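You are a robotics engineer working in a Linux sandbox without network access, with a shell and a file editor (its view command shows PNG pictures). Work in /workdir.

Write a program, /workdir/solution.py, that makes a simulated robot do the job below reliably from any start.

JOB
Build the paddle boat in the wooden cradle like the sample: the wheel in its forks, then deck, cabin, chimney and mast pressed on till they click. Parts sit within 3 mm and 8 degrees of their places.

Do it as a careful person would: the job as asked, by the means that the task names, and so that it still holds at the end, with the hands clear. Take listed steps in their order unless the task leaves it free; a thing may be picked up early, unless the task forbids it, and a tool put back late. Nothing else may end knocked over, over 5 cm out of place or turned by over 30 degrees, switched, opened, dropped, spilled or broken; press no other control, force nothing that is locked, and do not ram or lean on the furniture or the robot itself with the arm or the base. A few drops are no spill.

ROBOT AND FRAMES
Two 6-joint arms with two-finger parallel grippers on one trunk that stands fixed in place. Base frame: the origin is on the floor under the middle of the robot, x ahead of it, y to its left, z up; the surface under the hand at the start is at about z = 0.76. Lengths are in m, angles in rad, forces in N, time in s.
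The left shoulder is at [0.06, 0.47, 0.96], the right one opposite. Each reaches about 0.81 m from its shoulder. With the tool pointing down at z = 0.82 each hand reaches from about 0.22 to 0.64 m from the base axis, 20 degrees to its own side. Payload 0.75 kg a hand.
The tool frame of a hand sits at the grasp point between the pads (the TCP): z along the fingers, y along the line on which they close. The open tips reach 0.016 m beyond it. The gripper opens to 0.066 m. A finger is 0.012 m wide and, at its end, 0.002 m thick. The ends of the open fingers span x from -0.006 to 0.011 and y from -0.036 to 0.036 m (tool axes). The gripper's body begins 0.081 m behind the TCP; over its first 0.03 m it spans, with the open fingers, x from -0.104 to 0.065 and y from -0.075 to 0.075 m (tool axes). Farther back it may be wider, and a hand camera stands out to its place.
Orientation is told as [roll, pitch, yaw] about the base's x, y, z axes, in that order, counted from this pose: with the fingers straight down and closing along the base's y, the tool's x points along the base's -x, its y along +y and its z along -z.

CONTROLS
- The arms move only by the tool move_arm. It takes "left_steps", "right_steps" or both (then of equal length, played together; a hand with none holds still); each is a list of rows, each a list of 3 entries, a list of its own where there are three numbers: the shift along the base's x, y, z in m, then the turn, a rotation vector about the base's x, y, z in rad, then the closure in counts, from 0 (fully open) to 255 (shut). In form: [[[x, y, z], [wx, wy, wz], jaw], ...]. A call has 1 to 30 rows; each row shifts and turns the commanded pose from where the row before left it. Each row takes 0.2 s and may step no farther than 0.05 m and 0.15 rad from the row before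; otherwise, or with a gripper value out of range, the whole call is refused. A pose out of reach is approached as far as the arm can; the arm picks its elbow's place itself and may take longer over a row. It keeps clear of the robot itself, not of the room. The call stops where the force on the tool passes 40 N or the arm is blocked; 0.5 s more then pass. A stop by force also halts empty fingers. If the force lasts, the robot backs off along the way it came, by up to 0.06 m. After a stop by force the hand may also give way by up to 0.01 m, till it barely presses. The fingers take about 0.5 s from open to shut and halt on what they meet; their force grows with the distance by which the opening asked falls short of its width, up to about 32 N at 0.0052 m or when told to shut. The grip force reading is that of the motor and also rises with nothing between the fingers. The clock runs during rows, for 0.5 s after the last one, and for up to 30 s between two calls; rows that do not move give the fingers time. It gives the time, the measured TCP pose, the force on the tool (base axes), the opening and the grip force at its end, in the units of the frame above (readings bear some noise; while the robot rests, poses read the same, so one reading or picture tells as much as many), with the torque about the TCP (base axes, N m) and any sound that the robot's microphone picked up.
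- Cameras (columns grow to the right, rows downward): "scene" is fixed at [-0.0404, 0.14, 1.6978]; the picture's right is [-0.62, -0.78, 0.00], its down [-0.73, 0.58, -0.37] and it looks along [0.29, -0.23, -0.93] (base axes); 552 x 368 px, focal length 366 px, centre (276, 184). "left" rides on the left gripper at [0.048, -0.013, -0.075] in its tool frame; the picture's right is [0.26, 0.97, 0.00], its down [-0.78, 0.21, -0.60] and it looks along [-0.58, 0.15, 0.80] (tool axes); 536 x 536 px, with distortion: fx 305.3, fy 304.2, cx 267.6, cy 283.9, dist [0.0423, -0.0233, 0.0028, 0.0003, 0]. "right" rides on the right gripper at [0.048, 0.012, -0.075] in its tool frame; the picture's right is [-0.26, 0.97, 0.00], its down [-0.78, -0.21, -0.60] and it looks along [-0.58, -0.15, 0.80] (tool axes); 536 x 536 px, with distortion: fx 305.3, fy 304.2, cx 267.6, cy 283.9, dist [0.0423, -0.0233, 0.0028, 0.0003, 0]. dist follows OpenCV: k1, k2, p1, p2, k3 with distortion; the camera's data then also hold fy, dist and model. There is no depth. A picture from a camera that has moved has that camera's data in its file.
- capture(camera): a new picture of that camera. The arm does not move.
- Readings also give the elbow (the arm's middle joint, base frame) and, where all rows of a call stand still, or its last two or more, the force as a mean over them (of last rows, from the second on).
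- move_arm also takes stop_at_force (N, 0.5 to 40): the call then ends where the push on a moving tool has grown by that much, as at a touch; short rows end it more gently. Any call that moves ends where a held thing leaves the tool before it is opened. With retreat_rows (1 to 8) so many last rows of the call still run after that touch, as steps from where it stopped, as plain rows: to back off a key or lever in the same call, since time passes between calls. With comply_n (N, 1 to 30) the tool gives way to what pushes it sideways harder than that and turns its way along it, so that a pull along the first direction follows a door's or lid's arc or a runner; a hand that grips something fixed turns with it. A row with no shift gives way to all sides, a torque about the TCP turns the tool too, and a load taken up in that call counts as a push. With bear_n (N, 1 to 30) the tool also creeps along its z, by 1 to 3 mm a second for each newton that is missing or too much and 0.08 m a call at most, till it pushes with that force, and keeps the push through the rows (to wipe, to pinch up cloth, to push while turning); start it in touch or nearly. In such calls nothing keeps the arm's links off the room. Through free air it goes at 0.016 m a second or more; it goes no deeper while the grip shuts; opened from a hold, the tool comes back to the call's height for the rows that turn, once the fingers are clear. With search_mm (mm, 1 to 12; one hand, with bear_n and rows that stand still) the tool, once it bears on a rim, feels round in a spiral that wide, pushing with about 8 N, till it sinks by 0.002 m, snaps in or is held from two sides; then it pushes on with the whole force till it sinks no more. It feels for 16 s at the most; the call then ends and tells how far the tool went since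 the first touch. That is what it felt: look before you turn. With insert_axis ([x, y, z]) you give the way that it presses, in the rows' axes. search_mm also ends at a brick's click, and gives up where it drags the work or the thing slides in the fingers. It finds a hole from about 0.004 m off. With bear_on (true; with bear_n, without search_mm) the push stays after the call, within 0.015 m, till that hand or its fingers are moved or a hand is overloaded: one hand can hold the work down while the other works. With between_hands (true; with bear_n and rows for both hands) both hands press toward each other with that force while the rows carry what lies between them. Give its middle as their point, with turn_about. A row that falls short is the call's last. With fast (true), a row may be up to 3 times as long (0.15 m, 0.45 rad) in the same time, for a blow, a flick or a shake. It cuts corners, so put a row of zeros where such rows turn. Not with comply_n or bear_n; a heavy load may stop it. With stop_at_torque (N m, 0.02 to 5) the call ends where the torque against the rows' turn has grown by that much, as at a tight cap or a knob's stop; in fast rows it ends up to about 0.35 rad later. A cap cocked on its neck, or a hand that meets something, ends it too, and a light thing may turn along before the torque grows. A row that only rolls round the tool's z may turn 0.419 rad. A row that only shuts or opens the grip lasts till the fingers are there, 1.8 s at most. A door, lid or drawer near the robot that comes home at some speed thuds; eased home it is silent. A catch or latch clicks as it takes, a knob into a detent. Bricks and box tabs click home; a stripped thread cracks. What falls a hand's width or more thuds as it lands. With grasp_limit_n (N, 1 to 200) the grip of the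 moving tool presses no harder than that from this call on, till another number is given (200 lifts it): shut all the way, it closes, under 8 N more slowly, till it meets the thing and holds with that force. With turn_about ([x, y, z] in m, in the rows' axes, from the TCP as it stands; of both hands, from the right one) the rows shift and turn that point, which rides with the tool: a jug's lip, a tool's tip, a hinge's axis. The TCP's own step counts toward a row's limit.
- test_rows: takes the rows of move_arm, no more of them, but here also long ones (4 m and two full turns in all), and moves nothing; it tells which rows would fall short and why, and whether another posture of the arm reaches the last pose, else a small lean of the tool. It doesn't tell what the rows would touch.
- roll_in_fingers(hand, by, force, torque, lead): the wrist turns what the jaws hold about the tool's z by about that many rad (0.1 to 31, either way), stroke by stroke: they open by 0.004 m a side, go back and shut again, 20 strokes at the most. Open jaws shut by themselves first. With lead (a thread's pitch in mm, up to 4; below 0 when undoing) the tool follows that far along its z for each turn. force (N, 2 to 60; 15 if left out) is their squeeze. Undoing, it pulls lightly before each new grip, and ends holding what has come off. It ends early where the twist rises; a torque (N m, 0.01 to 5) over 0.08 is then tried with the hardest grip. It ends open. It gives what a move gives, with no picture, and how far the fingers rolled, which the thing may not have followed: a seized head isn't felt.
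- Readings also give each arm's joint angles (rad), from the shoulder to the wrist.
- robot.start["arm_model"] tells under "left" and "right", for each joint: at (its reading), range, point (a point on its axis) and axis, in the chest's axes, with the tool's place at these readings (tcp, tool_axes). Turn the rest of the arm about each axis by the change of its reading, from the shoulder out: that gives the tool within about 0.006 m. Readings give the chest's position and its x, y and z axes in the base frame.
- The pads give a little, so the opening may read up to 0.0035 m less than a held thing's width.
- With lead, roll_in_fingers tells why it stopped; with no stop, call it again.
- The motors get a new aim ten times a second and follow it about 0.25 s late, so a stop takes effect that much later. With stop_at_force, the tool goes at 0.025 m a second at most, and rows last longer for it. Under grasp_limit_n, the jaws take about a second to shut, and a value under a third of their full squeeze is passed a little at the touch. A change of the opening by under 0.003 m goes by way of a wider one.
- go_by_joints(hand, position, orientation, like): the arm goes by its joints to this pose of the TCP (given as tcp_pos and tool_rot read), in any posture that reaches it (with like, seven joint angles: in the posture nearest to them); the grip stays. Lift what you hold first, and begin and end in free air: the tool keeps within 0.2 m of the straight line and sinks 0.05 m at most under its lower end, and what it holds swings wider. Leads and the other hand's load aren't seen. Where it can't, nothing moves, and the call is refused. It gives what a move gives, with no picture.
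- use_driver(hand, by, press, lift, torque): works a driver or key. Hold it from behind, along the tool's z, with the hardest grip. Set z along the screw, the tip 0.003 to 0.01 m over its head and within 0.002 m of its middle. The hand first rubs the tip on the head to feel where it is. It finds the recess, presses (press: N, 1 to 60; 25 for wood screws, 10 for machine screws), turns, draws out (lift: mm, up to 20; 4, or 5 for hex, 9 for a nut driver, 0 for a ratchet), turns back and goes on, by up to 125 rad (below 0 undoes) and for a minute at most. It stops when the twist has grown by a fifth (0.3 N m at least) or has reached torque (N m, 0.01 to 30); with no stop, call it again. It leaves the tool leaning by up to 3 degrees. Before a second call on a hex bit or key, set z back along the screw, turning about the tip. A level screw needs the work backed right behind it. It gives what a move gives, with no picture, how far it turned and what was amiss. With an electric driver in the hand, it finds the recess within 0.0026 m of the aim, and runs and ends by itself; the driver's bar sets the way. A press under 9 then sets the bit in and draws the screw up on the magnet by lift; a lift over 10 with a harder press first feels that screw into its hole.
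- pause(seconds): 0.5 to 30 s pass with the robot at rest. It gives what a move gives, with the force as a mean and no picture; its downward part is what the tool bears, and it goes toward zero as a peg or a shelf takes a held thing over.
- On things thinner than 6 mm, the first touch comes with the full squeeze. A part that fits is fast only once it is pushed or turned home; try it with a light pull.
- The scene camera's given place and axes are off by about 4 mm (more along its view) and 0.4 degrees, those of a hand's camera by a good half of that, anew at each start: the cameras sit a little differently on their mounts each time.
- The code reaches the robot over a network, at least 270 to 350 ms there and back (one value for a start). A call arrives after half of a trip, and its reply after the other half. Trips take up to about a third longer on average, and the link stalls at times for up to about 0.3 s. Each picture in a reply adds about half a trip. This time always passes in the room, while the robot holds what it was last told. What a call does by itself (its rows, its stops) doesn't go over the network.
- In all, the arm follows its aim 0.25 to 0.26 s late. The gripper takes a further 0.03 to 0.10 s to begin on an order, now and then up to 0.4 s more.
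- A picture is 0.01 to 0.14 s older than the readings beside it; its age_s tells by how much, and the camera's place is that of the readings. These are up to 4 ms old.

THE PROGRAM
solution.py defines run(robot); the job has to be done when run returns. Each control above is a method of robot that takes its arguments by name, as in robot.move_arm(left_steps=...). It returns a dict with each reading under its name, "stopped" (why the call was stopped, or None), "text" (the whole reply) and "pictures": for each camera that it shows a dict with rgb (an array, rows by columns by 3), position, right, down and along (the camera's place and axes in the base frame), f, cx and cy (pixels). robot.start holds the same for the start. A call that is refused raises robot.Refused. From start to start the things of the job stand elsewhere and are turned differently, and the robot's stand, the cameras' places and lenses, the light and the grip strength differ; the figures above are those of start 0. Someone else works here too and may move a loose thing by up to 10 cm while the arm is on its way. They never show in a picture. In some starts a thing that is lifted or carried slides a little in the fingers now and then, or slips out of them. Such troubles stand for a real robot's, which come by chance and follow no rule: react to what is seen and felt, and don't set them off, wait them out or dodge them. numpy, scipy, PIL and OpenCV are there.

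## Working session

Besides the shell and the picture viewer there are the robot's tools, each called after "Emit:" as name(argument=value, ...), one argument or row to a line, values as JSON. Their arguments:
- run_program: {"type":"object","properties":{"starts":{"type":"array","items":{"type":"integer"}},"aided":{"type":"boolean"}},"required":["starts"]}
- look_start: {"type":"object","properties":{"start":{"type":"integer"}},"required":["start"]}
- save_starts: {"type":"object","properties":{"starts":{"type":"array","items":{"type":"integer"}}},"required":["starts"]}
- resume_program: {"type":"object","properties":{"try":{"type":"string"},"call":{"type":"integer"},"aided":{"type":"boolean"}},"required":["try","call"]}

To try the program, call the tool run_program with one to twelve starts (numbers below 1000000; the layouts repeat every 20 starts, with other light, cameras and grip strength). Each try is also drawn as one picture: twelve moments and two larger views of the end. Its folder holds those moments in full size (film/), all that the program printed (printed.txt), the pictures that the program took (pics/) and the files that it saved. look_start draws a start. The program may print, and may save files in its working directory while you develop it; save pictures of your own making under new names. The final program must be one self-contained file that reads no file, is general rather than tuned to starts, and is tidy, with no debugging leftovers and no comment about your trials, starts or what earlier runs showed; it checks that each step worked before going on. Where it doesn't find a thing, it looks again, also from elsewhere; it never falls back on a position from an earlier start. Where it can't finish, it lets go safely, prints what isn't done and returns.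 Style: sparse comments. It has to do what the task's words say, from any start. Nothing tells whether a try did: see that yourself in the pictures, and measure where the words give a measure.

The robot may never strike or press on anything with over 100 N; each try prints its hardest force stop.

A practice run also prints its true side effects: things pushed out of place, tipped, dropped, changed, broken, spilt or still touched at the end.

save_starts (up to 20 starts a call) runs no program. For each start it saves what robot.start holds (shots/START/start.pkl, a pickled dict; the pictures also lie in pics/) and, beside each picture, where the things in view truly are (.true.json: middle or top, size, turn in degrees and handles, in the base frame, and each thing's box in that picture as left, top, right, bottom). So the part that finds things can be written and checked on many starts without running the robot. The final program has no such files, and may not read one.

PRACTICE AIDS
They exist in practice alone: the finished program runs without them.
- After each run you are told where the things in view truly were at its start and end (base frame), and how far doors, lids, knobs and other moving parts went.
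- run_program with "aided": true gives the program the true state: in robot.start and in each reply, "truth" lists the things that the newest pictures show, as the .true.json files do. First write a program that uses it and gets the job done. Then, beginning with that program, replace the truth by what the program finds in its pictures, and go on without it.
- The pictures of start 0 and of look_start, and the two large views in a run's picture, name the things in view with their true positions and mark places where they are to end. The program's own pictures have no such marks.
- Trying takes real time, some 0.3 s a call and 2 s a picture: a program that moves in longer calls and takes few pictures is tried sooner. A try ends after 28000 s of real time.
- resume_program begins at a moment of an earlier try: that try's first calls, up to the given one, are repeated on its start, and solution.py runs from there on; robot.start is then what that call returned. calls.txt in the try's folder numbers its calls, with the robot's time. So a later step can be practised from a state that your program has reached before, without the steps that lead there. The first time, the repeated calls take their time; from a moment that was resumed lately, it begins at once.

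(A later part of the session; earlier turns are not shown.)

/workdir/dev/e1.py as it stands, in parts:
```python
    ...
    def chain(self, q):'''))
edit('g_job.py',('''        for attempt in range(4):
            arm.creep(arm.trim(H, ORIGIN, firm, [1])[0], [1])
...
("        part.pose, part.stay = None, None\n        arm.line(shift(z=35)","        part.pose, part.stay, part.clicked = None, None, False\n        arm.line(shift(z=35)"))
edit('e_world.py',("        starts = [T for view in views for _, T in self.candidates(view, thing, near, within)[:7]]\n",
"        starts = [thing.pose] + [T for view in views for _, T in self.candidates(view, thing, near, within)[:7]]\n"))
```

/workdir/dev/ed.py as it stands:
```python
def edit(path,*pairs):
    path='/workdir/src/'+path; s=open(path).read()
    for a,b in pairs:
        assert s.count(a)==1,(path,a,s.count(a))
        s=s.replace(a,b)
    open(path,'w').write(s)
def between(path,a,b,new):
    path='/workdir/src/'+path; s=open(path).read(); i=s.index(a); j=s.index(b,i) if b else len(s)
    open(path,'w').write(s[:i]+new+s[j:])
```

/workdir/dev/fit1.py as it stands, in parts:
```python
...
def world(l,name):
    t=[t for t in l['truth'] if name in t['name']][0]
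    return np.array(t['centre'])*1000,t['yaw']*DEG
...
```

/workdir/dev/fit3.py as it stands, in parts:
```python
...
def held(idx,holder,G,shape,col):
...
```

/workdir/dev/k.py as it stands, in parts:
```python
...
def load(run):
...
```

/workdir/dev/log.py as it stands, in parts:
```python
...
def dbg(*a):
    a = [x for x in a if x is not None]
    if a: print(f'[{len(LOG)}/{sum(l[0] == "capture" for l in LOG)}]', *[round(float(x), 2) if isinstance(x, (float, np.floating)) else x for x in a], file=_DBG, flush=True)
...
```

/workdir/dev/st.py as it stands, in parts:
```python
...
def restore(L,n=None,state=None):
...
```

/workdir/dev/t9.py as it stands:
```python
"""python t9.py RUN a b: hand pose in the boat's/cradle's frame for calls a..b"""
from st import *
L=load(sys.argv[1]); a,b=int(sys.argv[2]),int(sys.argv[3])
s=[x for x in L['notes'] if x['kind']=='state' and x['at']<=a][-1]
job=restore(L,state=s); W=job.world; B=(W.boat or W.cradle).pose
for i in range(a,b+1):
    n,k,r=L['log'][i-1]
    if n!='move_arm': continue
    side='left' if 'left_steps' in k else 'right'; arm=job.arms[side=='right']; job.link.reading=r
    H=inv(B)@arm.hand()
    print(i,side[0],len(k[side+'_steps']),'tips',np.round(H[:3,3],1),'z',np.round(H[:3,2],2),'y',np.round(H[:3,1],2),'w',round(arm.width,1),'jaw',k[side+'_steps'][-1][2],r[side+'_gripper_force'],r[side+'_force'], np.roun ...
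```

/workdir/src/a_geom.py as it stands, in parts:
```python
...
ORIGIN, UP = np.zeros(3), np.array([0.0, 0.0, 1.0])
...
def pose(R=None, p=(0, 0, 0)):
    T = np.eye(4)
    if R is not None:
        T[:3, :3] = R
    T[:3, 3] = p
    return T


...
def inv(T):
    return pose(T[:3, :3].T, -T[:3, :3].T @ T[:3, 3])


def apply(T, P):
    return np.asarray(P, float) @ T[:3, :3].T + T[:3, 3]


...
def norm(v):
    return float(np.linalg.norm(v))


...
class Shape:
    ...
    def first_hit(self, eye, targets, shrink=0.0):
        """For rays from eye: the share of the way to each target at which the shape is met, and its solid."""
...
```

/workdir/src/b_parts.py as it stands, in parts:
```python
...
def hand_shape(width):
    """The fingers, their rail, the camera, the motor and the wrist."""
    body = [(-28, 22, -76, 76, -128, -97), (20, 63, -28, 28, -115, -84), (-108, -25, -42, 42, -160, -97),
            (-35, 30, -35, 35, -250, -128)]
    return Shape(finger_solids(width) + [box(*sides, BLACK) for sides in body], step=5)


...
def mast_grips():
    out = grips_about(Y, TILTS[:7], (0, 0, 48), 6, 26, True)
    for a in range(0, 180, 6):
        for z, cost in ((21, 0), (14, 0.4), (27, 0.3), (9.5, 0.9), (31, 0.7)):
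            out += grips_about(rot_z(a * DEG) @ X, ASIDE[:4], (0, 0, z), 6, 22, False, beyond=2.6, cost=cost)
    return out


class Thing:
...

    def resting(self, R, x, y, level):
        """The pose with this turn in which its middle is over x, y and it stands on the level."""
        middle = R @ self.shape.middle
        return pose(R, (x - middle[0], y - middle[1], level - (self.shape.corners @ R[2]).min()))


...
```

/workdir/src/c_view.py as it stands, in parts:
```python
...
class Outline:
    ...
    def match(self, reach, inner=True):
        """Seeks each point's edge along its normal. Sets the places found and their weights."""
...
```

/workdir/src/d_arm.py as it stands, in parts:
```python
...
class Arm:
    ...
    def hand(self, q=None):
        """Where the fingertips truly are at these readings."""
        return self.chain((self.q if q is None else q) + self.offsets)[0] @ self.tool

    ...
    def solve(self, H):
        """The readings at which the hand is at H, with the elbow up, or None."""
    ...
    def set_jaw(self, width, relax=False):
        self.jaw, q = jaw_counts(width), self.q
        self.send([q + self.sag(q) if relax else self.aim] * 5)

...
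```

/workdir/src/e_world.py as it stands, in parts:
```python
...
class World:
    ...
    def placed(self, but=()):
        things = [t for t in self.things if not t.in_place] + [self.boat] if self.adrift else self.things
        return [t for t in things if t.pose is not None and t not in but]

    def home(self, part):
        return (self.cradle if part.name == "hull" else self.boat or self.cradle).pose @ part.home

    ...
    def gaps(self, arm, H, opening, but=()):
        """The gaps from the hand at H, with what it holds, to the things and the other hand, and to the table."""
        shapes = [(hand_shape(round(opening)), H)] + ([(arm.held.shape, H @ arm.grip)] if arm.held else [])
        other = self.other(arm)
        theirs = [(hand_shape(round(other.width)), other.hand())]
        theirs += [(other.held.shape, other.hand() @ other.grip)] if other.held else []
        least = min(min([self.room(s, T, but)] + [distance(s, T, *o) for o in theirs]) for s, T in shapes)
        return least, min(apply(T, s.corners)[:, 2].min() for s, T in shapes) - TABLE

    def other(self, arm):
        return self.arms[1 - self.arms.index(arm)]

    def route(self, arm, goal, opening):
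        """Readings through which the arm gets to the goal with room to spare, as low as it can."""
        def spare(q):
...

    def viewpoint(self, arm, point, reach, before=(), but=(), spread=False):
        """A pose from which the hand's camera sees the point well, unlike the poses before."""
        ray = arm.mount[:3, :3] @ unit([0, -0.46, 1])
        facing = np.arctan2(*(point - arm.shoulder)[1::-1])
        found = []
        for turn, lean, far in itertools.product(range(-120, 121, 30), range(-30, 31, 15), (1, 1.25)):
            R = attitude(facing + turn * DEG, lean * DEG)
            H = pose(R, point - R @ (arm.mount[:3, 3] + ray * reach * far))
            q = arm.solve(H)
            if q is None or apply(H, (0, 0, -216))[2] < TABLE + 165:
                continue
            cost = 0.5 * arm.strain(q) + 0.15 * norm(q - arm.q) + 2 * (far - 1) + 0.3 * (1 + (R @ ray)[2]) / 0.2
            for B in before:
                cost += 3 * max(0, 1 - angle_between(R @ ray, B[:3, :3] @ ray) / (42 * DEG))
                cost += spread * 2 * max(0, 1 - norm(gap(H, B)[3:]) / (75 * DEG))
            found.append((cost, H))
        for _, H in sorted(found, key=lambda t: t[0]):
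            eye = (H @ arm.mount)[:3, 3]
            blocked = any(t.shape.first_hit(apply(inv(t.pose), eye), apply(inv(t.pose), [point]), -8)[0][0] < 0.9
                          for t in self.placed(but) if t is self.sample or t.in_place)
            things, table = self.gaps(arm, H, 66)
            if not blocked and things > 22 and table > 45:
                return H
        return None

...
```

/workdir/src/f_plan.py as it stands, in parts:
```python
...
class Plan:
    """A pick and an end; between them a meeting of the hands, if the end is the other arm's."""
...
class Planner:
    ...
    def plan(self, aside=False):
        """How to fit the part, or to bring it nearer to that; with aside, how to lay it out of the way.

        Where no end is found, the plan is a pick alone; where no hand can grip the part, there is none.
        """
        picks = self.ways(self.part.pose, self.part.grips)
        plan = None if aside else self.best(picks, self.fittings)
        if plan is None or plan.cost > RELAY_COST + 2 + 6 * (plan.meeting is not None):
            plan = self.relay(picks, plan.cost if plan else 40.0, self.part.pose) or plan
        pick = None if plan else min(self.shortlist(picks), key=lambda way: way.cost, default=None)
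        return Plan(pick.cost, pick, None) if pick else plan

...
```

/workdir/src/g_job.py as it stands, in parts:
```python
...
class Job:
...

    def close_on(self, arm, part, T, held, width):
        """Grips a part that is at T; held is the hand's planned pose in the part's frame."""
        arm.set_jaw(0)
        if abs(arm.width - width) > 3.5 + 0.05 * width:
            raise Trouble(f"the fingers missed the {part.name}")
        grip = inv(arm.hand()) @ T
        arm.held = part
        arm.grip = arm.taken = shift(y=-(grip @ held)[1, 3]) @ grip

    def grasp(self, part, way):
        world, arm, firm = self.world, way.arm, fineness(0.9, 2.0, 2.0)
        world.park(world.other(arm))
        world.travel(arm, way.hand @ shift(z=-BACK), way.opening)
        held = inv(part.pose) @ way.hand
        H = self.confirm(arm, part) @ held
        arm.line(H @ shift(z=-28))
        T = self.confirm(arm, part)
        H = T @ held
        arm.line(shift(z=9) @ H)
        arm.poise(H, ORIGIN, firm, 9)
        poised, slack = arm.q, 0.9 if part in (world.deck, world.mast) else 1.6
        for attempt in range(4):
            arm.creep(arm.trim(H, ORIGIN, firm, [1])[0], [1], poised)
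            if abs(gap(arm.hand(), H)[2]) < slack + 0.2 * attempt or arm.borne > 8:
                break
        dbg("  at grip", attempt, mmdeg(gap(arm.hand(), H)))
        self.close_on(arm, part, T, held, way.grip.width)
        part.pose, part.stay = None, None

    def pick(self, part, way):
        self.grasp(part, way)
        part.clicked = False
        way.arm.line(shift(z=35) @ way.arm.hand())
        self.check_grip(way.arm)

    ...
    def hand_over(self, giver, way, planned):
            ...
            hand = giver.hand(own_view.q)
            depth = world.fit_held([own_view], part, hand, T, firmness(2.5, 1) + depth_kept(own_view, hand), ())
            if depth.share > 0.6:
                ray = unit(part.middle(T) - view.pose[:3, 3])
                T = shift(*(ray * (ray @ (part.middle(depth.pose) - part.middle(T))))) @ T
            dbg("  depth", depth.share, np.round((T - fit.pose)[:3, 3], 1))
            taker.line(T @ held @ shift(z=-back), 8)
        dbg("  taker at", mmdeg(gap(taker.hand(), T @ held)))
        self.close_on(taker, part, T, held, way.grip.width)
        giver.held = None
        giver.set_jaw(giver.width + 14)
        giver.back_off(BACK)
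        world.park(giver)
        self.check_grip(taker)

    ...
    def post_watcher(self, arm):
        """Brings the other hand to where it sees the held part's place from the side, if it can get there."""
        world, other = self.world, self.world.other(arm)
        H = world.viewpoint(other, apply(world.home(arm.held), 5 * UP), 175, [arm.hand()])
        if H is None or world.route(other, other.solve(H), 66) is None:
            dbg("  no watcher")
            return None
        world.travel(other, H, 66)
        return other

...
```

```bash
cd /workdir/dev; python - <<'E'
from ed import *
edit('b_parts.py',
("((21, 0), (14, 0.4), (27, 0.3), (9.5, 0.9), (31, 0.7))","((21, 0), (14.5, 0.4), (27, 0.3), (31, 0.7))"),
('''    def resting(self, R, x, y, level):''','''    def shun(self, held):
        """Makes the grips like one that has missed less welcome."""
        for grip in self.grips:
            if norm(grip.pose[:3, 3] - held[:3, 3]) < 5 and abs(grip.pose[:3, 1] @ held[:3, 1]) > 0.9:
                grip.cost += 2

    def resting(self, R, x, y, level):'''))
edit('f_plan.py',
("        return Plan(pick.cost, pick, None) if pick else plan","        return Plan(pick.cost, pick, None) if pick and pick.grip.cost < 4 else plan"))
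edit('e_world.py',
('''    def viewpoint(self, arm, point, reach, before=(), but=(), spread=False):''','''    def viewpoint(self, arm, point, reach, before=(), but=(), spread=False, leans=(-30, -15, 0, 15, 30)):'''),
('''itertools.product(range(-120, 121, 30), range(-30, 31, 15), (1, 1.25)):''','''itertools.product(range(-150, 151, 30), leans, (1, 1.25)):'''),
('''        for _, H in sorted(found, key=lambda t: t[0]):
            eye = (H @ arm.mount)[:3, 3]
            blocked = any(t.shape.first_hit(apply(inv(t.pose), eye), apply(inv(t.pose), [point]), -8)[0][0] < 0.9
                          for t in self.placed(but) if t is self.sample or t.in_place)
            things, table = self.gaps(arm, H, 66)
            if not blocked and things > 22 and table > 45:
                return H
''','''        other = self.other(arm)
        screens = [(t.shape, inv(t.pose), -8) for t in self.placed(but) if t is self.sample or t.in_place]
        screens.append((hand_shape(round(other.width)), inv(other.hand()), 0))
        for _, H in sorted(found, key=lambda t: t[0]):
            eye = (H @ arm.mount)[:3, 3]
            blocked = any(shape.first_hit(apply(back, eye), apply(back, [point]), margin)[0][0] < 0.9
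                          for shape, back, margin in screens)
            things, table = self.gaps(arm, H, 66)
            if not blocked and things > 22 and table > 45 and self.route(arm, arm.solve(H), 66) is not None:
                return H
'''))
edit('g_job.py',
('''        H = world.viewpoint(other, apply(world.home(arm.held), 5 * UP), 175, [arm.hand()])
        if H is None or world.route(other, other.solve(H), 66) is None:''','''        H = world.viewpoint(other, apply(world.home(arm.held), 12 * UP), 205, [arm.hand()], leans=(-60, -45, 45, 60))
        if H is None:'''),
('''    def close_on(self, arm, part, T, held, width):
        """Grips a part that is at T; held is the hand's planned pose in the part's frame."""
        arm.set_jaw(0)
        if abs(arm.width - width) > 3.5 + 0.05 * width:
''','''    def close_on(self, way, part, T, held):
        """Grips a part that is at T; held is the hand's planned pose in the part's frame."""
        arm, width = way.arm, way.grip.width
        arm.set_jaw(0)
        if abs(arm.width - width) > 3.5 + 0.05 * width:
            part.shun(way.grip.pose)
'''),
("        self.close_on(arm, part, T, held, way.grip.width)","        self.close_on(way, part, T, held)"),
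("        self.close_on(taker, part, T, held, way.grip.width)","        self.close_on(way, part, T, held)"))
E
grep -n "def first_hit" -A22 ../src/a_geom.py; grep -n "^def distance" -A18 ../src/a_geom.py; sh mk.sh
cat > t14.py <<'E'
from st import *
import re,time
for run in sys.argv[1].split(','):
    L=load(run)
    for line in open(L['dir']+'/dbg.txt'):
        if 'no watcher' not in line: continue
        n=int(re.match(r'\[\d+/(\d+)',line)[1])
        job=restore(L,n); W=job.world; arm=next(a for a in W.arms if a.held); other=W.other(arm)
        t=time.time(); p=apply(W.home(arm.held), 12 * UP)
        H = W.viewpoint(other, p, 205, [arm.hand()], leans=(-60, -45, 45, 60))
        print(run,n,arm.side,arm.held.name,H is not None and (np.round((H@other.mount)[:3,3]-p),np.round((arm.hand()@arm.mount)[:3,3]-p),W.gaps(other,H,66)),round(time.time()-t,1))
E
python t14.py 032_start3,032_start5,032_start6,032_start1
```

```text
282:    def first_hit(self, eye, targets, shrink=0.0):
283-        """For rays from eye: the share of the way to each target at which the shape is met, and its solid."""
284-        d = (targets - eye).astype(np.float32)
285-        start = (self.planes[..., :3] @ eye.astype(np.float32) + self.planes[..., 3] + shrink)[..., None]
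286-        rate = self.planes[..., :3] @ d.T
287-        rate[np.abs(rate) < 1e-6] = 1e-6
288-        t = -start / rate
289-        enter = np.where(rate < 0, t, 0).max(1)
290-        leave = np.where(rate > 0, t, 1e6).min(1)
291-        enter[enter >= leave] = np.inf
292-        return enter.min(0), enter.argmin(0)
293-
294-    def moved(self, T):
295-        return [s.moved(T) for s in self.solids], [(apply(T, e), c) for e, c in self.marks]
296-
297-
298-def distance(a, A, b, B):
299-    """About how far apart two shapes are at these poses; zero where they overlap, and rough from 30 on."""
300-    rough = norm(apply(A, a.middle) - apply(B, b.middle)) - a.radius - b.radius
301-    if rough > 30:
302-        return rough
303-    least, T = 30.0, inv(B) @ A
304-    for first, second, T in ((a, b, T), (b, a, inv(T))):
298:def distance(a, A, b, B):
299-    """About how far apart two shapes are at these poses; zero where they overlap, and rough from 30 on."""
300-    rough = norm(apply(A, a.middle) - apply(B, b.middle)) - a.radius - b.radius
301-    if rough > 30:
302-        return rough
303-    least, T = 30.0, inv(B) @ A
304-    for first, second, T in ((a, b, T), (b, a, inv(T))):
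305-        P = apply(T, first.spots)
306-        P = P[((P > second.low - least) & (P < second.high + least)).all(1)]
307-        if len(P):
308-            least = min(least, max(float(second.depth(P).min()), 0.0))
309-    return least
310-
311-
312-def joined(items, step=2.0):
313-    """One shape of several, each given with its pose."""
314-    solids, marks = [], []
315-    for shape, T in items:
316-        s, m = shape.moved(T)
032_start3 93 left chimney (array([-141.,   -8.,  214.]), array([-14.,  62., 116.]), (24.524181365966797, np.float64(164.09235889327374))) 1.9
032_start3 109 left mast (array([  71., -136.,  136.]), array([-16.,  76., 131.]), (30.0, np.float64(61.382464109397006))) 0.1
032_start5 72 right chimney (array([ 90., 125., 136.]), array([-10., -61., 120.]), (25.574758529663086, np.float64(58.34380993256411))) 0.1
032_start5 85 left mast (array([  77., -133.,  135.]), array([-15.,  76., 133.]), (30.0, np.float64(59.09123796356437))) 0.1
032_start6 50 right deck (array([  7., 192., 169.]), array([-10., -46., 100.]), (26.084325790405273, np.float64(99.991398854012))) 1.4
032_start6 68 right chimney (array([ 79., 132., 135.]), array([-10., -59., 117.]), (28.99431610107422, np.float64(66.66354061248649))) 0.1
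032_start6 83 right mast (array([-153.,   12.,  135.]), array([-15., -41., 151.]), (30.0, np.float64(66.67691966472205))) 0.9
032_start1 85 left mast (array([  70., -137.,  136.]), array([-19.,  70., 127.]), (30.0, np.float64(60.10341348427744))) 0.1
```

Emit:
run_program(
  starts=[2,7,8,10,11,14,15,16,17,18,19],
)

```text
start 2: the program ran to its end; ended at 720 s after 323 calls; force stops 0; side effects: none; picture: runs/033_start2/film.png
truly, at the start (base frame, m): red hull middle [0.36, 0.297, 0.774], turned -84.0 degrees; green paddle wheel middle [0.457, 0.207, 0.779], turned -70.0 degrees; yellow deck middle [0.34, -0.164, 0.766], turned -93.0 degrees; blue cabin middle [0.435, -0.24, 0.778], turned 68.0 degrees; orange chimney middle [0.424, -0.074, 0.782], turned -146.0 degrees; purple mast middle [0.436, -0.153, 0.764], turned -70.0 degrees; kitchen scale tare button middle [0.569, -0.205, 0.779], slid to -0.0 (shut 0.0, open 0.002); kitchen scale middle [0.655, -0.15, 0.769], turned -90.0 degrees; glued sample boat middle [0.552, 0.126, 0.817], turned -90.0 degrees; marker pen middle [0.605, 0.15, 0.769], turned -78.0 degrees; sealer timer middle [0.777, -0.067, 0.79], turned to -51.4 degrees (shut -120.0, open 120.0)
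truly, at the end (base frame, m): red hull middle [0.425, 0.064, 0.784], turned -90.0 degrees; green paddle wheel middle [0.425, 0.128, 0.791], turned -90.0 degrees; yellow deck middle [0.425, 0.064, 0.798], turned -90.0 degrees; blue cabin middle [0.425, 0.054, 0.816], turned 90.0 degrees; orange chimney middle [0.425, 0.09, 0.82], turned 173.0 degrees; purple mast middle [0.425, 0.026, 0.831], turned 90.0 degrees; kitchen scale tare button middle [0.569, -0.205, 0.779], slid to -0.0 (shut 0.0, open 0.002); glued sample boat middle [0.552, 0.126, 0.817], turned -90.0 degrees
truly, parts that move: kitchen scale tare button slides from 0 (shut) to 2 (open) mm: -0 at the start, -0 to -0 on the way, -0 at the end; sealer timer turns from -120 (shut) to 120 (open) degrees: -51.4 at the start, -51.4 to -51.4 on the way, -51.4 at the end; top stock drawer slides from 0 (shut) to 475 (open) mm: 0 at the start, 0 to 0 on the way, 0 at the end; tool cupboard door turns from 0 (shut) to 108 (open) degrees: 0 at the start, 0 to 0 on the way, 0 at the end
The boat is built; 4 of 4 clicks were heard to hold.
calls 323 pictures 95 real 1063 cpu 82

start 7: the program ran to its end; ended at 599 s after 267 calls; force stops 0; side effects: none; picture: runs/033_start7/film.png
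truly, at the start (base frame, m): red hull middle [0.475, 0.382, 0.774], turned 8.0 degrees; green paddle wheel middle [0.342, 0.257, 0.779], turned -90.0 degrees; yellow deck middle [0.327, -0.102, 0.766], turned -95.0 degrees; blue cabin middle [0.441, 0.058, 0.778], turned 80.0 degrees; orange chimney middle [0.43, -0.008, 0.782], turned -51.0 degrees; purple mast middle [0.432, -0.181, 0.764], turned -58.0 degrees; glued sample boat middle [0.502, 0.176, 0.817], turned -90.0 degrees; kitchen scale tare button middle [0.519, -0.155, 0.779], slid to -0.0 (shut 0.0, open 0.002); marker pen middle [0.555, 0.2, 0.769], turned -78.0 degrees; kitchen scale middle [0.605, -0.1, 0.769], turned -90.0 degrees; olive towel middle [0.695, 0.3, 0.781]; sealer timer middle [0.727, -0.016, 0.79], turned to -51.4 degrees (shut -120.0, open 120.0)
truly, at the end (base frame, m): red hull middle [0.375, 0.115, 0.784], turned -90.0 degrees; green paddle wheel middle [0.374, 0.179, 0.791], turned -90.0 degrees; yellow deck middle [0.375, 0.115, 0.798], turned -90.0 degrees; blue cabin middle [0.375, 0.105, 0.816], turned 91.0 degrees; orange chimney middle [0.375, 0.141, 0.82], turned -75.0 degrees; purple mast middle [0.375, 0.077, 0.831], turned 91.0 degrees; glued sample boat middle [0.502, 0.176, 0.817], turned -90.0 degrees; kitchen scale tare button middle [0.519, -0.155, 0.779], slid to -0.0 (shut 0.0, open 0.002); marker pen middle [0.555, 0.2, 0.769], turned -78.0 degrees
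truly, parts that move: kitchen scale tare button slides from 0 (shut) to 2 (open) mm: -0 at the start, -0 to -0 on the way, -0 at the end; sealer timer turns from -120 (shut) to 120 (open) degrees: -51.4 at the start, -51.4 to -51.4 on the way, -51.4 at the end; sealer arm turns from -20 (shut) to 0 (open) degrees: -20 at the start, -20 to -20 on the way, -20 at the end
The boat is built; 4 of 4 clicks were heard to hold.
calls 267 pictures 86 real 854 cpu 75

start 8: the program ran to its end; ended at 628 s after 273 calls; force stops 0; side effects: none; picture: runs/033_start8/film.png
truly, at the start (base frame, m): red hull middle [0.462, 0.225, 0.774], turned -179.0 degrees; green paddle wheel middle [0.377, 0.148, 0.779], turned -85.0 degrees; yellow deck middle [0.259, -0.205, 0.766], turned -93.0 degrees; blue cabin middle [0.403, -0.074, 0.778], turned 151.0 degrees; orange chimney middle [0.46, -0.062, 0.782], turned 66.0 degrees; purple mast middle [0.36, -0.127, 0.764], turned 119.0 degrees; glued sample boat middle [0.452, 0.076, 0.817], turned -90.0 degrees; marker pen middle [0.505, 0.1, 0.769], turned -78.0 degrees; kitchen scale tare button middle [0.469, -0.255, 0.779], slid to -0.0 (shut 0.0, open 0.002); olive towel middle [0.645, 0.199, 0.781]; kitchen scale middle [0.555, -0.2, 0.769], turned -90.0 degrees; power bank middle [0.734, 0.229, 0.768], turned -90.0 degrees; sealer timer middle [0.677, -0.117, 0.79], turned to -51.4 degrees (shut -120.0, open 120.0)
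truly, at the end (base frame, m): red hull middle [0.326, 0.015, 0.784], turned -90.0 degrees; green paddle wheel middle [0.327, 0.078, 0.791], turned -90.0 degrees; yellow deck middle [0.326, 0.015, 0.798], turned -90.0 degrees; blue cabin middle [0.326, 0.004, 0.816], turned -90.0 degrees; orange chimney middle [0.326, 0.04, 0.82], turned 109.0 degrees; purple mast middle [0.325, -0.024, 0.831], turned 90.0 degrees; kitchen scale tare button middle [0.469, -0.255, 0.779], slid to -0.0 (shut 0.0, open 0.002); kitchen scale middle [0.555, -0.2, 0.769], turned -90.0 degrees; glued sample boat middle [0.452, 0.076, 0.817], turned -90.0 degrees; marker pen middle [0.505, 0.1, 0.769], turned -78.0 degrees
truly, parts that move: kitchen scale tare button slides from 0 (shut) to 2 (open) mm: -0 at the start, -0 to -0 on the way, -0 at the end; sealer timer turns from -120 (shut) to 120 (open) degrees: -51.4 at the start, -51.4 to -51.4 on the way, -51.4 at the end; sealer arm turns from -20 (shut) to 0 (open) degrees: -20 at the start, -20 to -20 on the way, -20 at the end
The boat is built; 4 of 4 clicks were heard to hold.
calls 273 pictures 91 real 918 cpu 82

start 10: the program ran to its end; ended at 700 s after 296 calls; force stops 0; side effects: none; picture: runs/033_start10/film.png
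truly, at the start (base frame, m): red hull middle [0.347, 0.352, 0.774], turned -133.0 degrees; green paddle wheel middle [0.375, 0.205, 0.779], turned -100.0 degrees; yellow deck middle [0.355, -0.089, 0.766], turned 0.0 degrees; blue cabin middle [0.277, -0.023, 0.778], turned 84.0 degrees; orange chimney middle [0.312, 0.053, 0.782], turned 77.0 degrees; purple mast middle [0.44, 0.128, 0.765], turned -45.0 degrees; glued sample boat middle [0.502, 0.126, 0.817], turned -90.0 degrees; kitchen scale tare button middle [0.519, -0.205, 0.779], slid to -0.0 (shut 0.0, open 0.002); marker pen middle [0.555, 0.15, 0.769], turned -78.0 degrees; kitchen scale middle [0.605, -0.15, 0.769], turned -90.0 degrees; sealer timer middle [0.727, -0.067, 0.79], turned to -51.4 degrees (shut -120.0, open 120.0); olive towel middle [0.695, 0.249, 0.781]
truly, at the end (base frame, m): red hull middle [0.375, 0.065, 0.784], turned -90.0 degrees; green paddle wheel middle [0.374, 0.128, 0.791], turned -90.0 degrees; yellow deck middle [0.375, 0.065, 0.798], turned -90.0 degrees; blue cabin middle [0.375, 0.055, 0.816], turned 89.0 degrees; orange chimney middle [0.375, 0.091, 0.82], turned 6.0 degrees; purple mast middle [0.376, 0.027, 0.831], turned 89.0 degrees; kitchen scale tare button middle [0.519, -0.205, 0.779], slid to -0.0 (shut 0.0, open 0.002); glued sample boat middle [0.502, 0.126, 0.817], turned -90.0 degrees; marker pen middle [0.555, 0.15, 0.769], turned -78.0 degrees
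truly, parts that move: kitchen scale tare button slides from 0 (shut) to 2 (open) mm: -0 at the start, -0 to -0 on the way, -0 at the end; sealer timer turns from -120 (shut) to 120 (open) degrees: -51.4 at the start, -51.4 to -51.4 on the way, -51.4 at the end; tool cupboard door turns from 0 (shut) to 108 (open) degrees: 0 at the start, 0 to 0 on the way, 0 at the end; top stock drawer slides from 0 (shut) to 475 (open) mm: 0 at the start, 0 to 0 on the way, 0 at the end; second stock drawer slides from 0 (shut) to 475 (open) mm: 0 at the start, 0 to 0 on the way, 0 at the end
The boat is built; 4 of 4 clicks were heard to hold.
calls 296 pictures 94 real 1078 cpu 108

start 11: the program ran to its end; ended at 909 s after 390 calls; force stops 0; side effects: none; picture: runs/033_start11/film.png
truly, at the start (base frame, m): red hull middle [0.497, 0.341, 0.774], turned -173.0 degrees; green paddle wheel middle [0.407, 0.257, 0.779], turned -95.0 degrees; yellow deck middle [0.302, -0.108, 0.766], turned -92.0 degrees; blue cabin middle [0.535, 0.038, 0.778], turned -61.0 degrees; orange chimney middle [0.306, 0.057, 0.782], turned -28.0 degrees; purple mast middle [0.316, 0.142, 0.768], turned -69.0 degrees; glued sample boat middle [0.502, 0.176, 0.817], turned -90.0 degrees; kitchen scale tare button middle [0.519, -0.155, 0.779], slid to -0.0 (shut 0.0, open 0.002); marker pen middle [0.555, 0.2, 0.769], turned -78.0 degrees; kitchen scale middle [0.605, -0.1, 0.769], turned -90.0 degrees; olive towel middle [0.695, 0.299, 0.781]; sealer timer middle [0.727, -0.017, 0.79], turned to -51.4 degrees (shut -120.0, open 120.0)
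truly, at the end (base frame, m): red hull middle [0.506, 0.323, 0.774], turned 28.0 degrees; green paddle wheel middle [0.45, 0.293, 0.781], turned -152.0 degrees; yellow deck middle [0.506, 0.323, 0.788], turned 27.0 degrees; blue cabin middle [0.535, 0.038, 0.778], turned -61.0 degrees; orange chimney middle [0.306, 0.057, 0.782], turned -28.0 degrees; purple mast middle [0.391, -0.051, 0.764], turned 6.0 degrees; glued sample boat middle [0.502, 0.176, 0.817], turned -90.0 degrees; marker pen middle [0.555, 0.2, 0.769], turned -78.0 degrees; kitchen scale tare button middle [0.519, -0.155, 0.779], slid to -0.0 (shut 0.0, open 0.002)
truly, parts that move: kitchen scale tare button slides from 0 (shut) to 2 (open) mm: -0 at the start, -0 to -0 on the way, -0 at the end; sealer timer turns from -120 (shut) to 120 (open) degrees: -51.4 at the start, -51.4 to -51.4 on the way, -51.4 at the end
the boat does not sit in the cradle
the wheel is nowhere to be seen
the deck is not where it was
the wheel is nowhere to be seen
the deck is not where it was
the hull is nowhere to be seen
the hull is nowhere to be seen
Not fitted: hull, wheel, deck, cabin, chimney, mast
calls 390 pictures 149 real 1293 cpu 139

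start 14: the program ran to its end; ended at 865 s after 375 calls; force stops 0; side effects: none; picture: runs/033_start14/film.png
truly, at the start (base frame, m): red hull middle [0.401, 0.403, 0.774], turned -90.0 degrees; green paddle wheel middle [0.48, 0.31, 0.779], turned -90.0 degrees; yellow deck middle [0.36, -0.044, 0.766], turned -101.0 degrees; blue cabin middle [0.356, 0.154, 0.778], turned 154.0 degrees; orange chimney middle [0.505, 0.099, 0.782], turned 58.0 degrees; purple mast middle [0.373, 0.059, 0.772], turned 99.0 degrees; kitchen scale tare button middle [0.569, -0.105, 0.779], slid to -0.0 (shut 0.0, open 0.002); kitchen scale middle [0.655, -0.05, 0.769], turned -90.0 degrees; glued sample boat middle [0.552, 0.226, 0.817], turned -90.0 degrees; marker pen middle [0.605, 0.25, 0.769], turned -78.0 degrees
truly, at the end (base frame, m): red hull middle [0.425, 0.165, 0.784], turned -91.0 degrees; green paddle wheel middle [0.425, 0.229, 0.791], turned -91.0 degrees; yellow deck middle [0.425, 0.165, 0.798], turned -90.0 degrees; blue cabin middle [0.424, 0.154, 0.816], turned 90.0 degrees; orange chimney middle [0.425, 0.19, 0.82], turned 5.0 degrees; purple mast middle [0.424, 0.127, 0.831], turned 90.0 degrees; glued sample boat middle [0.552, 0.226, 0.817], turned -90.0 degrees; marker pen middle [0.605, 0.25, 0.769], turned -78.0 degrees
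truly, parts that move: kitchen scale tare button slides from 0 (shut) to 2 (open) mm: -0 at the start, -0 to -0 on the way, -0 at the end; sealer timer turns from -120 (shut) to 120 (open) degrees: -51.4 at the start, -51.4 to -51.4 on the way, -51.4 at the end; sealer arm turns from -20 (shut) to 0 (open) degrees: -20 at the start, -20 to -20 on the way, -20 at the end
the deck does not sit in its place
The boat is built; 4 of 4 clicks were heard to hold.
calls 375 pictures 115 real 1303 cpu 135

start 15: the program ran to its end; ended at 1200 s after 515 calls; force stops 0; side effects: none; picture: runs/033_start15/film.png
truly, at the start (base frame, m): red hull middle [0.296, 0.309, 0.774], turned -42.0 degrees; green paddle wheel middle [0.361, 0.159, 0.779], turned -89.0 degrees; yellow deck middle [0.265, -0.215, 0.766], turned -84.0 degrees; blue cabin middle [0.346, -0.129, 0.778], turned 84.0 degrees; orange chimney middle [0.39, 0.045, 0.782], turned 16.0 degrees; purple mast middle [0.275, -0.031, 0.768], turned -27.0 degrees; glued sample boat middle [0.452, 0.076, 0.817], turned -90.0 degrees; marker pen middle [0.505, 0.1, 0.769], turned -78.0 degrees; kitchen scale tare button middle [0.469, -0.255, 0.779], slid to -0.0 (shut 0.0, open 0.002); kitchen scale middle [0.555, -0.2, 0.769], turned -90.0 degrees; olive towel middle [0.645, 0.199, 0.781]
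truly, at the end (base frame, m): red hull middle [0.325, 0.015, 0.784], turned -90.0 degrees; green paddle wheel middle [0.324, 0.078, 0.791], turned -90.0 degrees; yellow deck middle [0.325, 0.015, 0.798], turned -91.0 degrees; blue cabin middle [0.325, 0.005, 0.816], turned 89.0 degrees; orange chimney middle [0.325, 0.041, 0.82], turned -54.0 degrees; purple mast middle [0.324, -0.023, 0.831], turned 92.0 degrees; kitchen scale tare button middle [0.469, -0.255, 0.779], slid to -0.0 (shut 0.0, open 0.002); kitchen scale middle [0.555, -0.2, 0.769], turned -90.0 degrees; glued sample boat middle [0.452, 0.076, 0.817], turned -90.0 degrees; marker pen middle [0.505, 0.1, 0.769], turned -78.0 degrees
truly, parts that move: kitchen scale tare button slides from 0 (shut) to 2 (open) mm: -0 at the start, -0 to -0 on the way, -0 at the end; sealer timer turns from -120 (shut) to 120 (open) degrees: -51.4 at the start, -51.4 to -51.4 on the way, -51.4 at the end; sealer arm turns from -20 (shut) to 0 (open) degrees: -20 at the start, -20 to -20 on the way, -20 at the end
the boat is not where it was
the mast does not go in
The boat is built; 4 of 4 clicks were heard to hold.
calls 515 pictures 152 real 1676 cpu 152

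start 16: the program ran to its end; ended at 859 s after 380 calls; force stops 0; side effects: none; picture: runs/033_start16/film.png
truly, at the start (base frame, m): red hull middle [0.387, 0.371, 0.774], turned 32.0 degrees; green paddle wheel middle [0.418, 0.249, 0.779], turned -86.0 degrees; yellow deck middle [0.302, -0.086, 0.766], turned -95.0 degrees; blue cabin middle [0.425, -0.043, 0.778], turned -145.0 degrees; orange chimney middle [0.447, 0.139, 0.782], turned -109.0 degrees; purple mast middle [0.442, -0.186, 0.764], turned 174.0 degrees; glued sample boat middle [0.502, 0.176, 0.817], turned -90.0 degrees; marker pen middle [0.555, 0.2, 0.769], turned -78.0 degrees; kitchen scale tare button middle [0.519, -0.155, 0.779], slid to -0.0 (shut 0.0, open 0.002); olive towel middle [0.695, 0.3, 0.781]; kitchen scale middle [0.605, -0.1, 0.769], turned -90.0 degrees
truly, at the end (base frame, m): red hull middle [0.375, 0.115, 0.784], turned -89.0 degrees; green paddle wheel middle [0.373, 0.178, 0.791], turned -90.0 degrees; yellow deck middle [0.375, 0.115, 0.798], turned -89.0 degrees; blue cabin middle [0.375, 0.104, 0.816], turned -88.0 degrees; orange chimney middle [0.375, 0.14, 0.82], turned 120.0 degrees; purple mast middle [0.376, 0.076, 0.831], turned 90.0 degrees; glued sample boat middle [0.503, 0.176, 0.817], turned -90.0 degrees; kitchen scale tare button middle [0.519, -0.155, 0.779], slid to -0.0 (shut 0.0, open 0.002); marker pen middle [0.555, 0.2, 0.769], turned -78.0 degrees
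truly, parts that move: kitchen scale tare button slides from 0 (shut) to 2 (open) mm: -0 at the start, -0 to -0 on the way, -0 at the end; sealer timer turns from -120 (shut) to 120 (open) degrees: -51.4 at the start, -51.4 to -51.4 on the way, -51.4 at the end; sealer arm turns from -20 (shut) to 0 (open) degrees: -20 at the start, -20 to -20 on the way, -20 at the end
The boat is built; 4 of 4 clicks were heard to hold.
calls 380 pictures 126 real 1269 cpu 109

start 17: the program ran to its end; ended at 887 s after 389 calls; force stops 0; side effects: none; picture: runs/033_start17/film.png
truly, at the start (base frame, m): red hull middle [0.445, 0.337, 0.774], turned -69.0 degrees; green paddle wheel middle [0.454, 0.194, 0.779], turned -92.0 degrees; yellow deck middle [0.375, -0.151, 0.766], turned 97.0 degrees; blue cabin middle [0.498, -0.127, 0.778], turned -54.0 degrees; orange chimney middle [0.431, 0.107, 0.792], turned 50.0 degrees; purple mast middle [0.381, -0.033, 0.772], turned 80.0 degrees; glued sample boat middle [0.552, 0.126, 0.817], turned -90.0 degrees; kitchen scale tare button middle [0.569, -0.205, 0.779], slid to -0.0 (shut 0.0, open 0.002); kitchen scale middle [0.655, -0.15, 0.769], turned -90.0 degrees; marker pen middle [0.605, 0.15, 0.769], turned -78.0 degrees; olive towel middle [0.745, 0.25, 0.781]
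truly, at the end (base frame, m): red hull middle [0.424, 0.065, 0.784], turned -90.0 degrees; green paddle wheel middle [0.423, 0.129, 0.791], turned 90.0 degrees; yellow deck middle [0.424, 0.065, 0.798], turned -90.0 degrees; blue cabin middle [0.424, 0.055, 0.816], turned -90.0 degrees; orange chimney middle [0.424, 0.091, 0.82], turned 115.0 degrees; purple mast middle [0.424, 0.027, 0.831], turned 90.0 degrees; kitchen scale tare button middle [0.569, -0.205, 0.779], slid to -0.0 (shut 0.0, open 0.002); glued sample boat middle [0.552, 0.126, 0.817], turned -90.0 degrees
truly, parts that move: kitchen scale tare button slides from 0 (shut) to 2 (open) mm: -0 at the start, -0 to -0 on the way, -0 at the end; sealer timer turns from -120 (shut) to 120 (open) degrees: -51.4 at the start, -51.4 to -51.4 on the way, -51.4 at the end; sealer arm turns from -20 (shut) to 0 (open) degrees: -20 at the start, -20 to -20 on the way, -20 at the end
the boat is not where it was
The boat is built; 4 of 4 clicks were heard to hold.
calls 389 pictures 116 real 1247 cpu 130

start 18: the program ran to its end; ended at 729 s after 301 calls; force stops 0; side effects: none; picture: runs/033_start18/film.png
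truly, at the start (base frame, m): red hull middle [0.383, 0.373, 0.774], turned 148.0 degrees; green paddle wheel middle [0.339, 0.203, 0.779], turned -97.0 degrees; yellow deck middle [0.274, -0.166, 0.766], turned -109.0 degrees; blue cabin middle [0.395, -0.108, 0.778], turned -170.0 degrees; orange chimney middle [0.447, -0.024, 0.782], turned -105.0 degrees; purple mast middle [0.337, 0.016, 0.774], turned 68.0 degrees; kitchen scale tare button middle [0.469, -0.205, 0.779], slid to -0.0 (shut 0.0, open 0.002); glued sample boat middle [0.452, 0.126, 0.817], turned -90.0 degrees; kitchen scale middle [0.555, -0.15, 0.769], turned -90.0 degrees; marker pen middle [0.505, 0.15, 0.769], turned -78.0 degrees; olive towel middle [0.645, 0.249, 0.781]; sealer timer middle [0.677, -0.067, 0.79], turned to -51.4 degrees (shut -120.0, open 120.0); power bank middle [0.734, 0.279, 0.768], turned -90.0 degrees
truly, at the end (base frame, m): red hull middle [0.324, 0.064, 0.784], turned -90.0 degrees; green paddle wheel middle [0.324, 0.127, 0.791], turned -90.0 degrees; yellow deck middle [0.324, 0.064, 0.798], turned -90.0 degrees; blue cabin middle [0.324, 0.054, 0.816], turned -89.0 degrees; orange chimney middle [0.324, 0.09, 0.82], turned -146.0 degrees; purple mast middle [0.324, 0.026, 0.831], turned 92.0 degrees; kitchen scale tare button middle [0.469, -0.205, 0.779], slid to -0.0 (shut 0.0, open 0.002); glued sample boat middle [0.452, 0.126, 0.817], turned -90.0 degrees; marker pen middle [0.505, 0.15, 0.769], turned -78.0 degrees; kitchen scale middle [0.555, -0.15, 0.769], turned -90.0 degrees; olive towel middle [0.645, 0.249, 0.781]
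truly, parts that move: kitchen scale tare button slides from 0 (shut) to 2 (open) mm: -0 at the start, -0 to -0 on the way, -0 at the end; sealer timer turns from -120 (shut) to 120 (open) degrees: -51.4 at the start, -51.4 to -51.4 on the way, -51.4 at the end; sealer arm turns from -20 (shut) to 0 (open) degrees: -20 at the start, -20 to -20 on the way, -20 at the end
The boat is built; 4 of 4 clicks were heard to hold.
calls 301 pictures 101 real 1065 cpu 111

start 19: the program ran to its end; ended at 1115 s after 472 calls; force stops 0; side effects: none; picture: runs/033_start19/film.png
truly, at the start (base frame, m): red hull middle [0.358, 0.337, 0.774], turned 94.0 degrees; green paddle wheel middle [0.443, 0.25, 0.779], turned -88.0 degrees; yellow deck middle [0.354, -0.098, 0.766], turned -101.0 degrees; blue cabin middle [0.501, -0.029, 0.778], turned 60.0 degrees; orange chimney middle [0.428, -0.069, 0.782], turned -148.0 degrees; purple mast middle [0.433, 0.097, 0.774], turned -67.0 degrees; kitchen scale tare button middle [0.569, -0.155, 0.779], slid to -0.0 (shut 0.0, open 0.002); kitchen scale middle [0.655, -0.1, 0.769], turned -90.0 degrees; glued sample boat middle [0.552, 0.176, 0.817], turned -90.0 degrees; marker pen middle [0.605, 0.2, 0.769], turned -78.0 degrees; sealer timer middle [0.777, -0.016, 0.79], turned to -51.4 degrees (shut -120.0, open 120.0)
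truly, at the end (base frame, m): red hull middle [0.424, 0.114, 0.784], turned -90.0 degrees; green paddle wheel middle [0.424, 0.178, 0.791], turned -90.0 degrees; yellow deck middle [0.424, 0.114, 0.798], turned -91.0 degrees; blue cabin middle [0.424, 0.104, 0.816], turned 89.0 degrees; orange chimney middle [0.425, 0.14, 0.82], turned -178.0 degrees; purple mast middle [0.424, 0.076, 0.831], turned 89.0 degrees; glued sample boat middle [0.552, 0.176, 0.817], turned -90.0 degrees; kitchen scale tare button middle [0.569, -0.155, 0.779], slid to -0.0 (shut 0.0, open 0.002)
truly, parts that move: kitchen scale tare button slides from 0 (shut) to 2 (open) mm: -0 at the start, -0 to -0 on the way, -0 at the end; sealer timer turns from -120 (shut) to 120 (open) degrees: -51.4 at the start, -51.4 to -51.4 on the way, -51.4 at the end; sealer arm turns from -20 (shut) to 0 (open) degrees: -20 at the start, -20 to -20 on the way, -20 at the end
the deck does not go in
the mast cannot be fitted as it sits in the fingers
the mast is not where it was
the mast is not where it was
the mast is not where it was
The boat is built; 4 of 4 clicks were heard to hold.
calls 472 pictures 159 real 1450 cpu 140
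```

```bash
cd /workdir; cp -r src keep/src033; cat runs/033_start11/dbg.txt | cut -c1-170
```

```text
[40/17] mast right right False 12.9
[48/19]   at grip 0 [ 0.4  0.8  0.8  0.4 -0.2 -0. ]
[63/23] hull left left True 0.5
[70/25]   at grip 0 [ 1.5 -1.   0.8 -0.1 -0.3  0.4]
[77/28]   look 6.46
[81/29]   look 0.51
[82/29]   down [0.3 0.1 2.9] [-2.0, 3.1, 8.8] 4
[83/29]   down [0.2 0.4 2.7] [3.9, -4.6, 1.8] 8
[84/29]   down [0.  1.1 1.8] [3.4, -2.5, 1.6] 12
[89/31]   hull sits [ 0.3 -0.6  0.   0.2 -0.1  0.1] 0.93 snaps 0 pops 0
[93/33] wheel left left True 0.0
[100/35]   at grip 0 [ 0.8 -0.2 -0.1 -0.1  0.2  0.1]
[105/37]   look 10.72
[107/38]   look 0.71
[108/38]   down [-0.6 -0.9 -1.1] [-2.5, 2.9, 6.0] 4
[113/40]   seat [ 1.  -0.2  0.1 -0.5  0.2  0. ] 0.9 329
[113/40]   wheel sits [ 0.7 -0.3  0.3 -0.8  0.4 -0. ] 0.73 snaps 0 pops 0
[118/42] deck left left True 2.7
[129/44]   at grip 3 [-0.6 -0.  -1.5 -0.1  0.  -0.2]
[136/47]   look 9.18
[139/48]   look 0.75
[140/48]   down [-0.2 -0.3  2.9] [-7.9, 9.2, 11.1] 4
[141/48]   down [-0.3 -0.2  2.9] [1.4, -1.5, 5.1] 8
[142/48]   down [-0.4 -0.2  2.6] [2.8, -3.3, 6.2] 12
[143/49]   seen [-0.5 -0.2  2.5 -0.8  0.2 -0.5]
[148/51]   seat [ 1.9 -0.   2.8 -5.   0.   1. ] 0.75 160
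[148/51] !! the boat does not sit in the cradle
[157/53]   fingertips on wheel [-0.8 -0.2  0.5] 3.7
[167/55]   fingertips on wheel [0.6 0.5 1.1] 6.5
[177/57]   fingertips on wheel [-0.3 -0.3 -0.2] 1.6
[186/59]   fingertips on wheel [-0.1 -0.1 -1.5] 3.4
[192/61]   seeking wheel
[198/64]   seeking wheel
[228/78] !! the wheel is nowhere to be seen
[228/78] deck left left False 0.0
[230/79] !! the deck is not where it was
[245/86]   seeking wheel
[251/89]   seeking wheel
[281/103] !! the wheel is nowhere to be seen
[286/105] deck left left False 0.4
[288/106] !! the deck is not where it was
[292/108] deck left left False 0.6
[300/110]   at grip 0 [ 0.9 -1.6  0.1 -0.4 -0.2 -0.1]
[306/112]   heard snap
[310/112]   seeking hull
[312/113]   seeking hull
[342/127] !! the hull is nowhere to be seen
[357/134]   seeking hull
[359/135]   seeking hull
[389/149] !! the hull is nowhere to be seen
```

View /workdir/runs/033_start11/film.png

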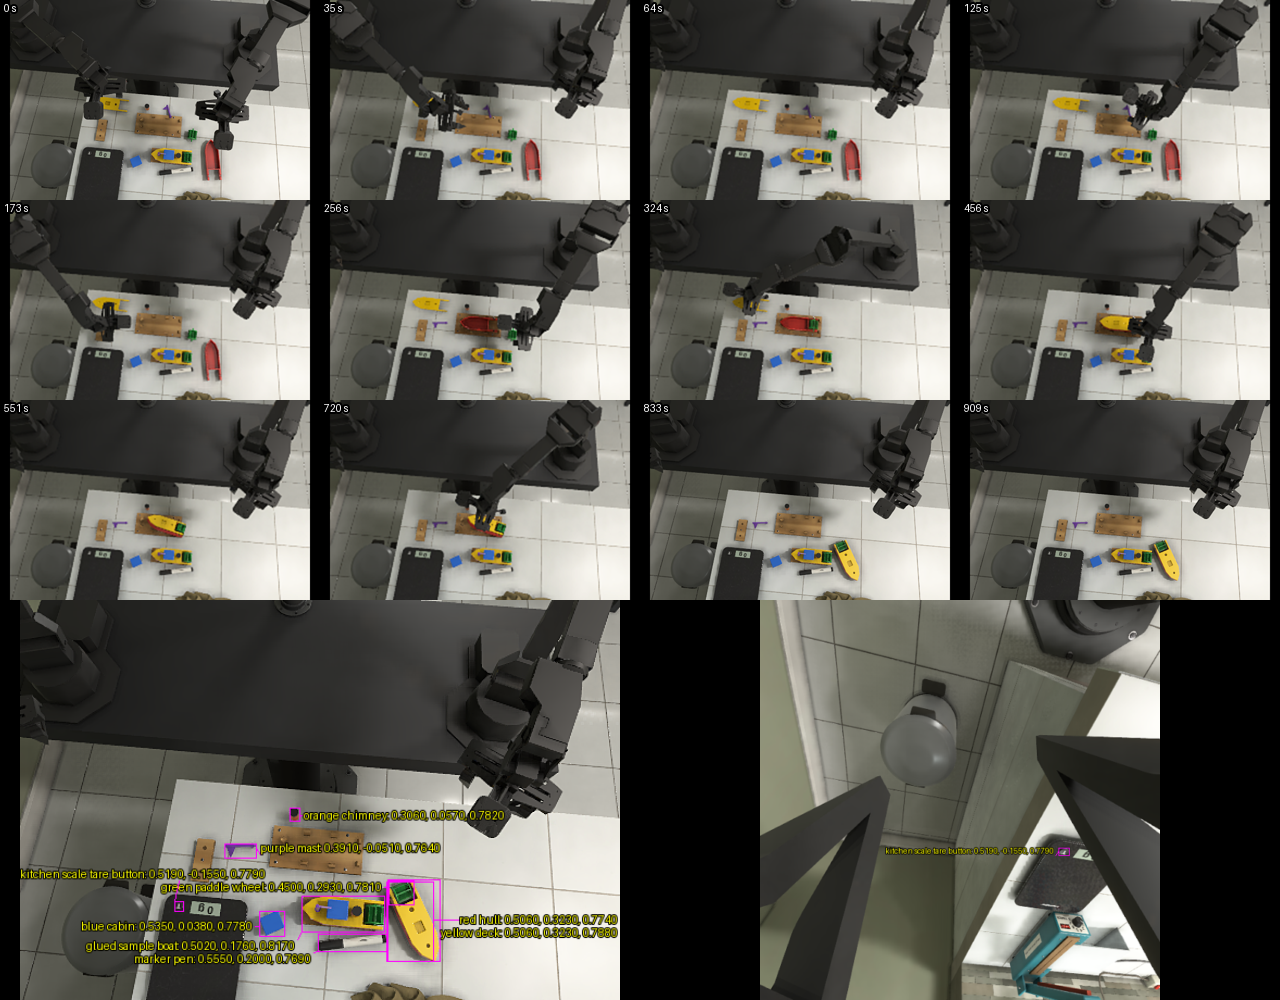

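```bash
cd /workdir/dev; python st.py 033_start11 "[48,49,50,51,52]" 520 3 ; cat t12.py; python t12.py 033_start11 "[((49,50),'hwd'),((49,50),'d'),((49,50),'h'),((51,52),'hwd')]"; python t9.py 033_start11 138 148
```

```text
"""python t12.py RUN "[((pics),letters),...]" : free fits of the boat"""
from st import *
L=load(sys.argv[1]); ims=[]
for ns,names in eval(sys.argv[2]):
    job=restore(L,ns[-1]); W=job.world
    parts=[p for p,c in zip(W.parts,'hwdcim') if c in names]
    shape=joined([(p.shape,p.home) for p in parts]); vs=[view_of(L,n,job) for n in ns]
    oth=[(a.held.shape,a.hand()@a.grip) for a in W.arms if a.held]
    best=max((Fit(vs,shape,W.cradle.pose@pose(rot_x(a*DEG)@rot_y(b*DEG),(-b,0,abs(a)*.47+abs(b)*.6)),firmness(3,5),(10,7,5,3,2),oth+[(SH['cradle'],W.cradle.pose)]) for a,b in ((0,0),(6,0),(-6,0),(0,-6),(0,6))),key=lambda f:f.merit)
    print(ns,mmdeg(gap(inv(W.cradle.pose)@best.pose,np.eye(4))),round(best.share,2),best.count)
    ims+=[draw(v,[(shape,best.pose)],380,box=(0,0,536,536)) for v in vs]
save(ims,5)
(49, 50) [ 0.9  0.4  0.9 -0.1  0.2  0.5] 0.81 708
(49, 50) [ 0.9  0.3  1.3 -0.3  0.5  0.6] 0.91 464
(49, 50) [ 1.6 -0.1  5.9 -1.8 -0.3  0.1] 0.63 355
(51, 52) [ 0.5  0.1  1.4 -0.6  0.4  0.7] 0.7 672
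138 l 6 tips [ 2.7  1.7 41.8] z [ 0.37  0.01 -0.93] y [0.   1.   0.01] w 52.6 jaw 255 32.5 [-0.6, 0.5, -1.2] [ 1.7  1.7 48.2]
140 l 7 tips [ 1.2 -0.3 29.8] z [ 0.36 -0.01 -0.93] y [ 0.    1.   -0.01] w 52.6 jaw 255 32.7 [-7.9, 9.2, 11.1] [ 0.4 -0.2 36.3]
141 l 3 tips [ 1.1 -0.4 29.9] z [ 0.36 -0.01 -0.93] y [ 0.01  1.   -0.01] w 52.6 jaw 255 33.5 [1.4, -1.5, 5.1] [ 0.3 -0.2 36.3]
142 l 3 tips [ 1.1 -0.6 29.6] z [ 0.36 -0.01 -0.93] y [ 0.01  1.   -0.01] w 52.6 jaw 255 33.1 [2.8, -3.3, 6.2] [ 0.2 -0.4 36. ]
144 l 5 tips [ 1.2 -0.5 29.9] z [ 0.36 -0.01 -0.93] y [ 0.01  1.   -0.01] w 66.3 jaw 0 0.1 [0.2, -0.7, -0.7] [ 0.3 -0.3 36.3]
145 l 7 tips [-19.6   1.2  82.2] z [ 0.36 -0.   -0.93] y [0.01 1.   0.  ] w 66.3 jaw 0 0.0 [8.0, -7.2, -4.0] [-20.5   1.3  88.6]
147 l 14 tips [ 38.8 -40.6 108.6] z [-0.33  0.39 -0.86] y [0.76 0.65 0.  ] w 66.3 jaw 0 0.1 [-5.1, 14.1, -0.2] [ 41.8 -44.  113.3]
```

```bash
cd /workdir/dev; python st.py 033_start11 "[48,49,50,51,52]" 520 3 boat
```

```text
(no output)
```

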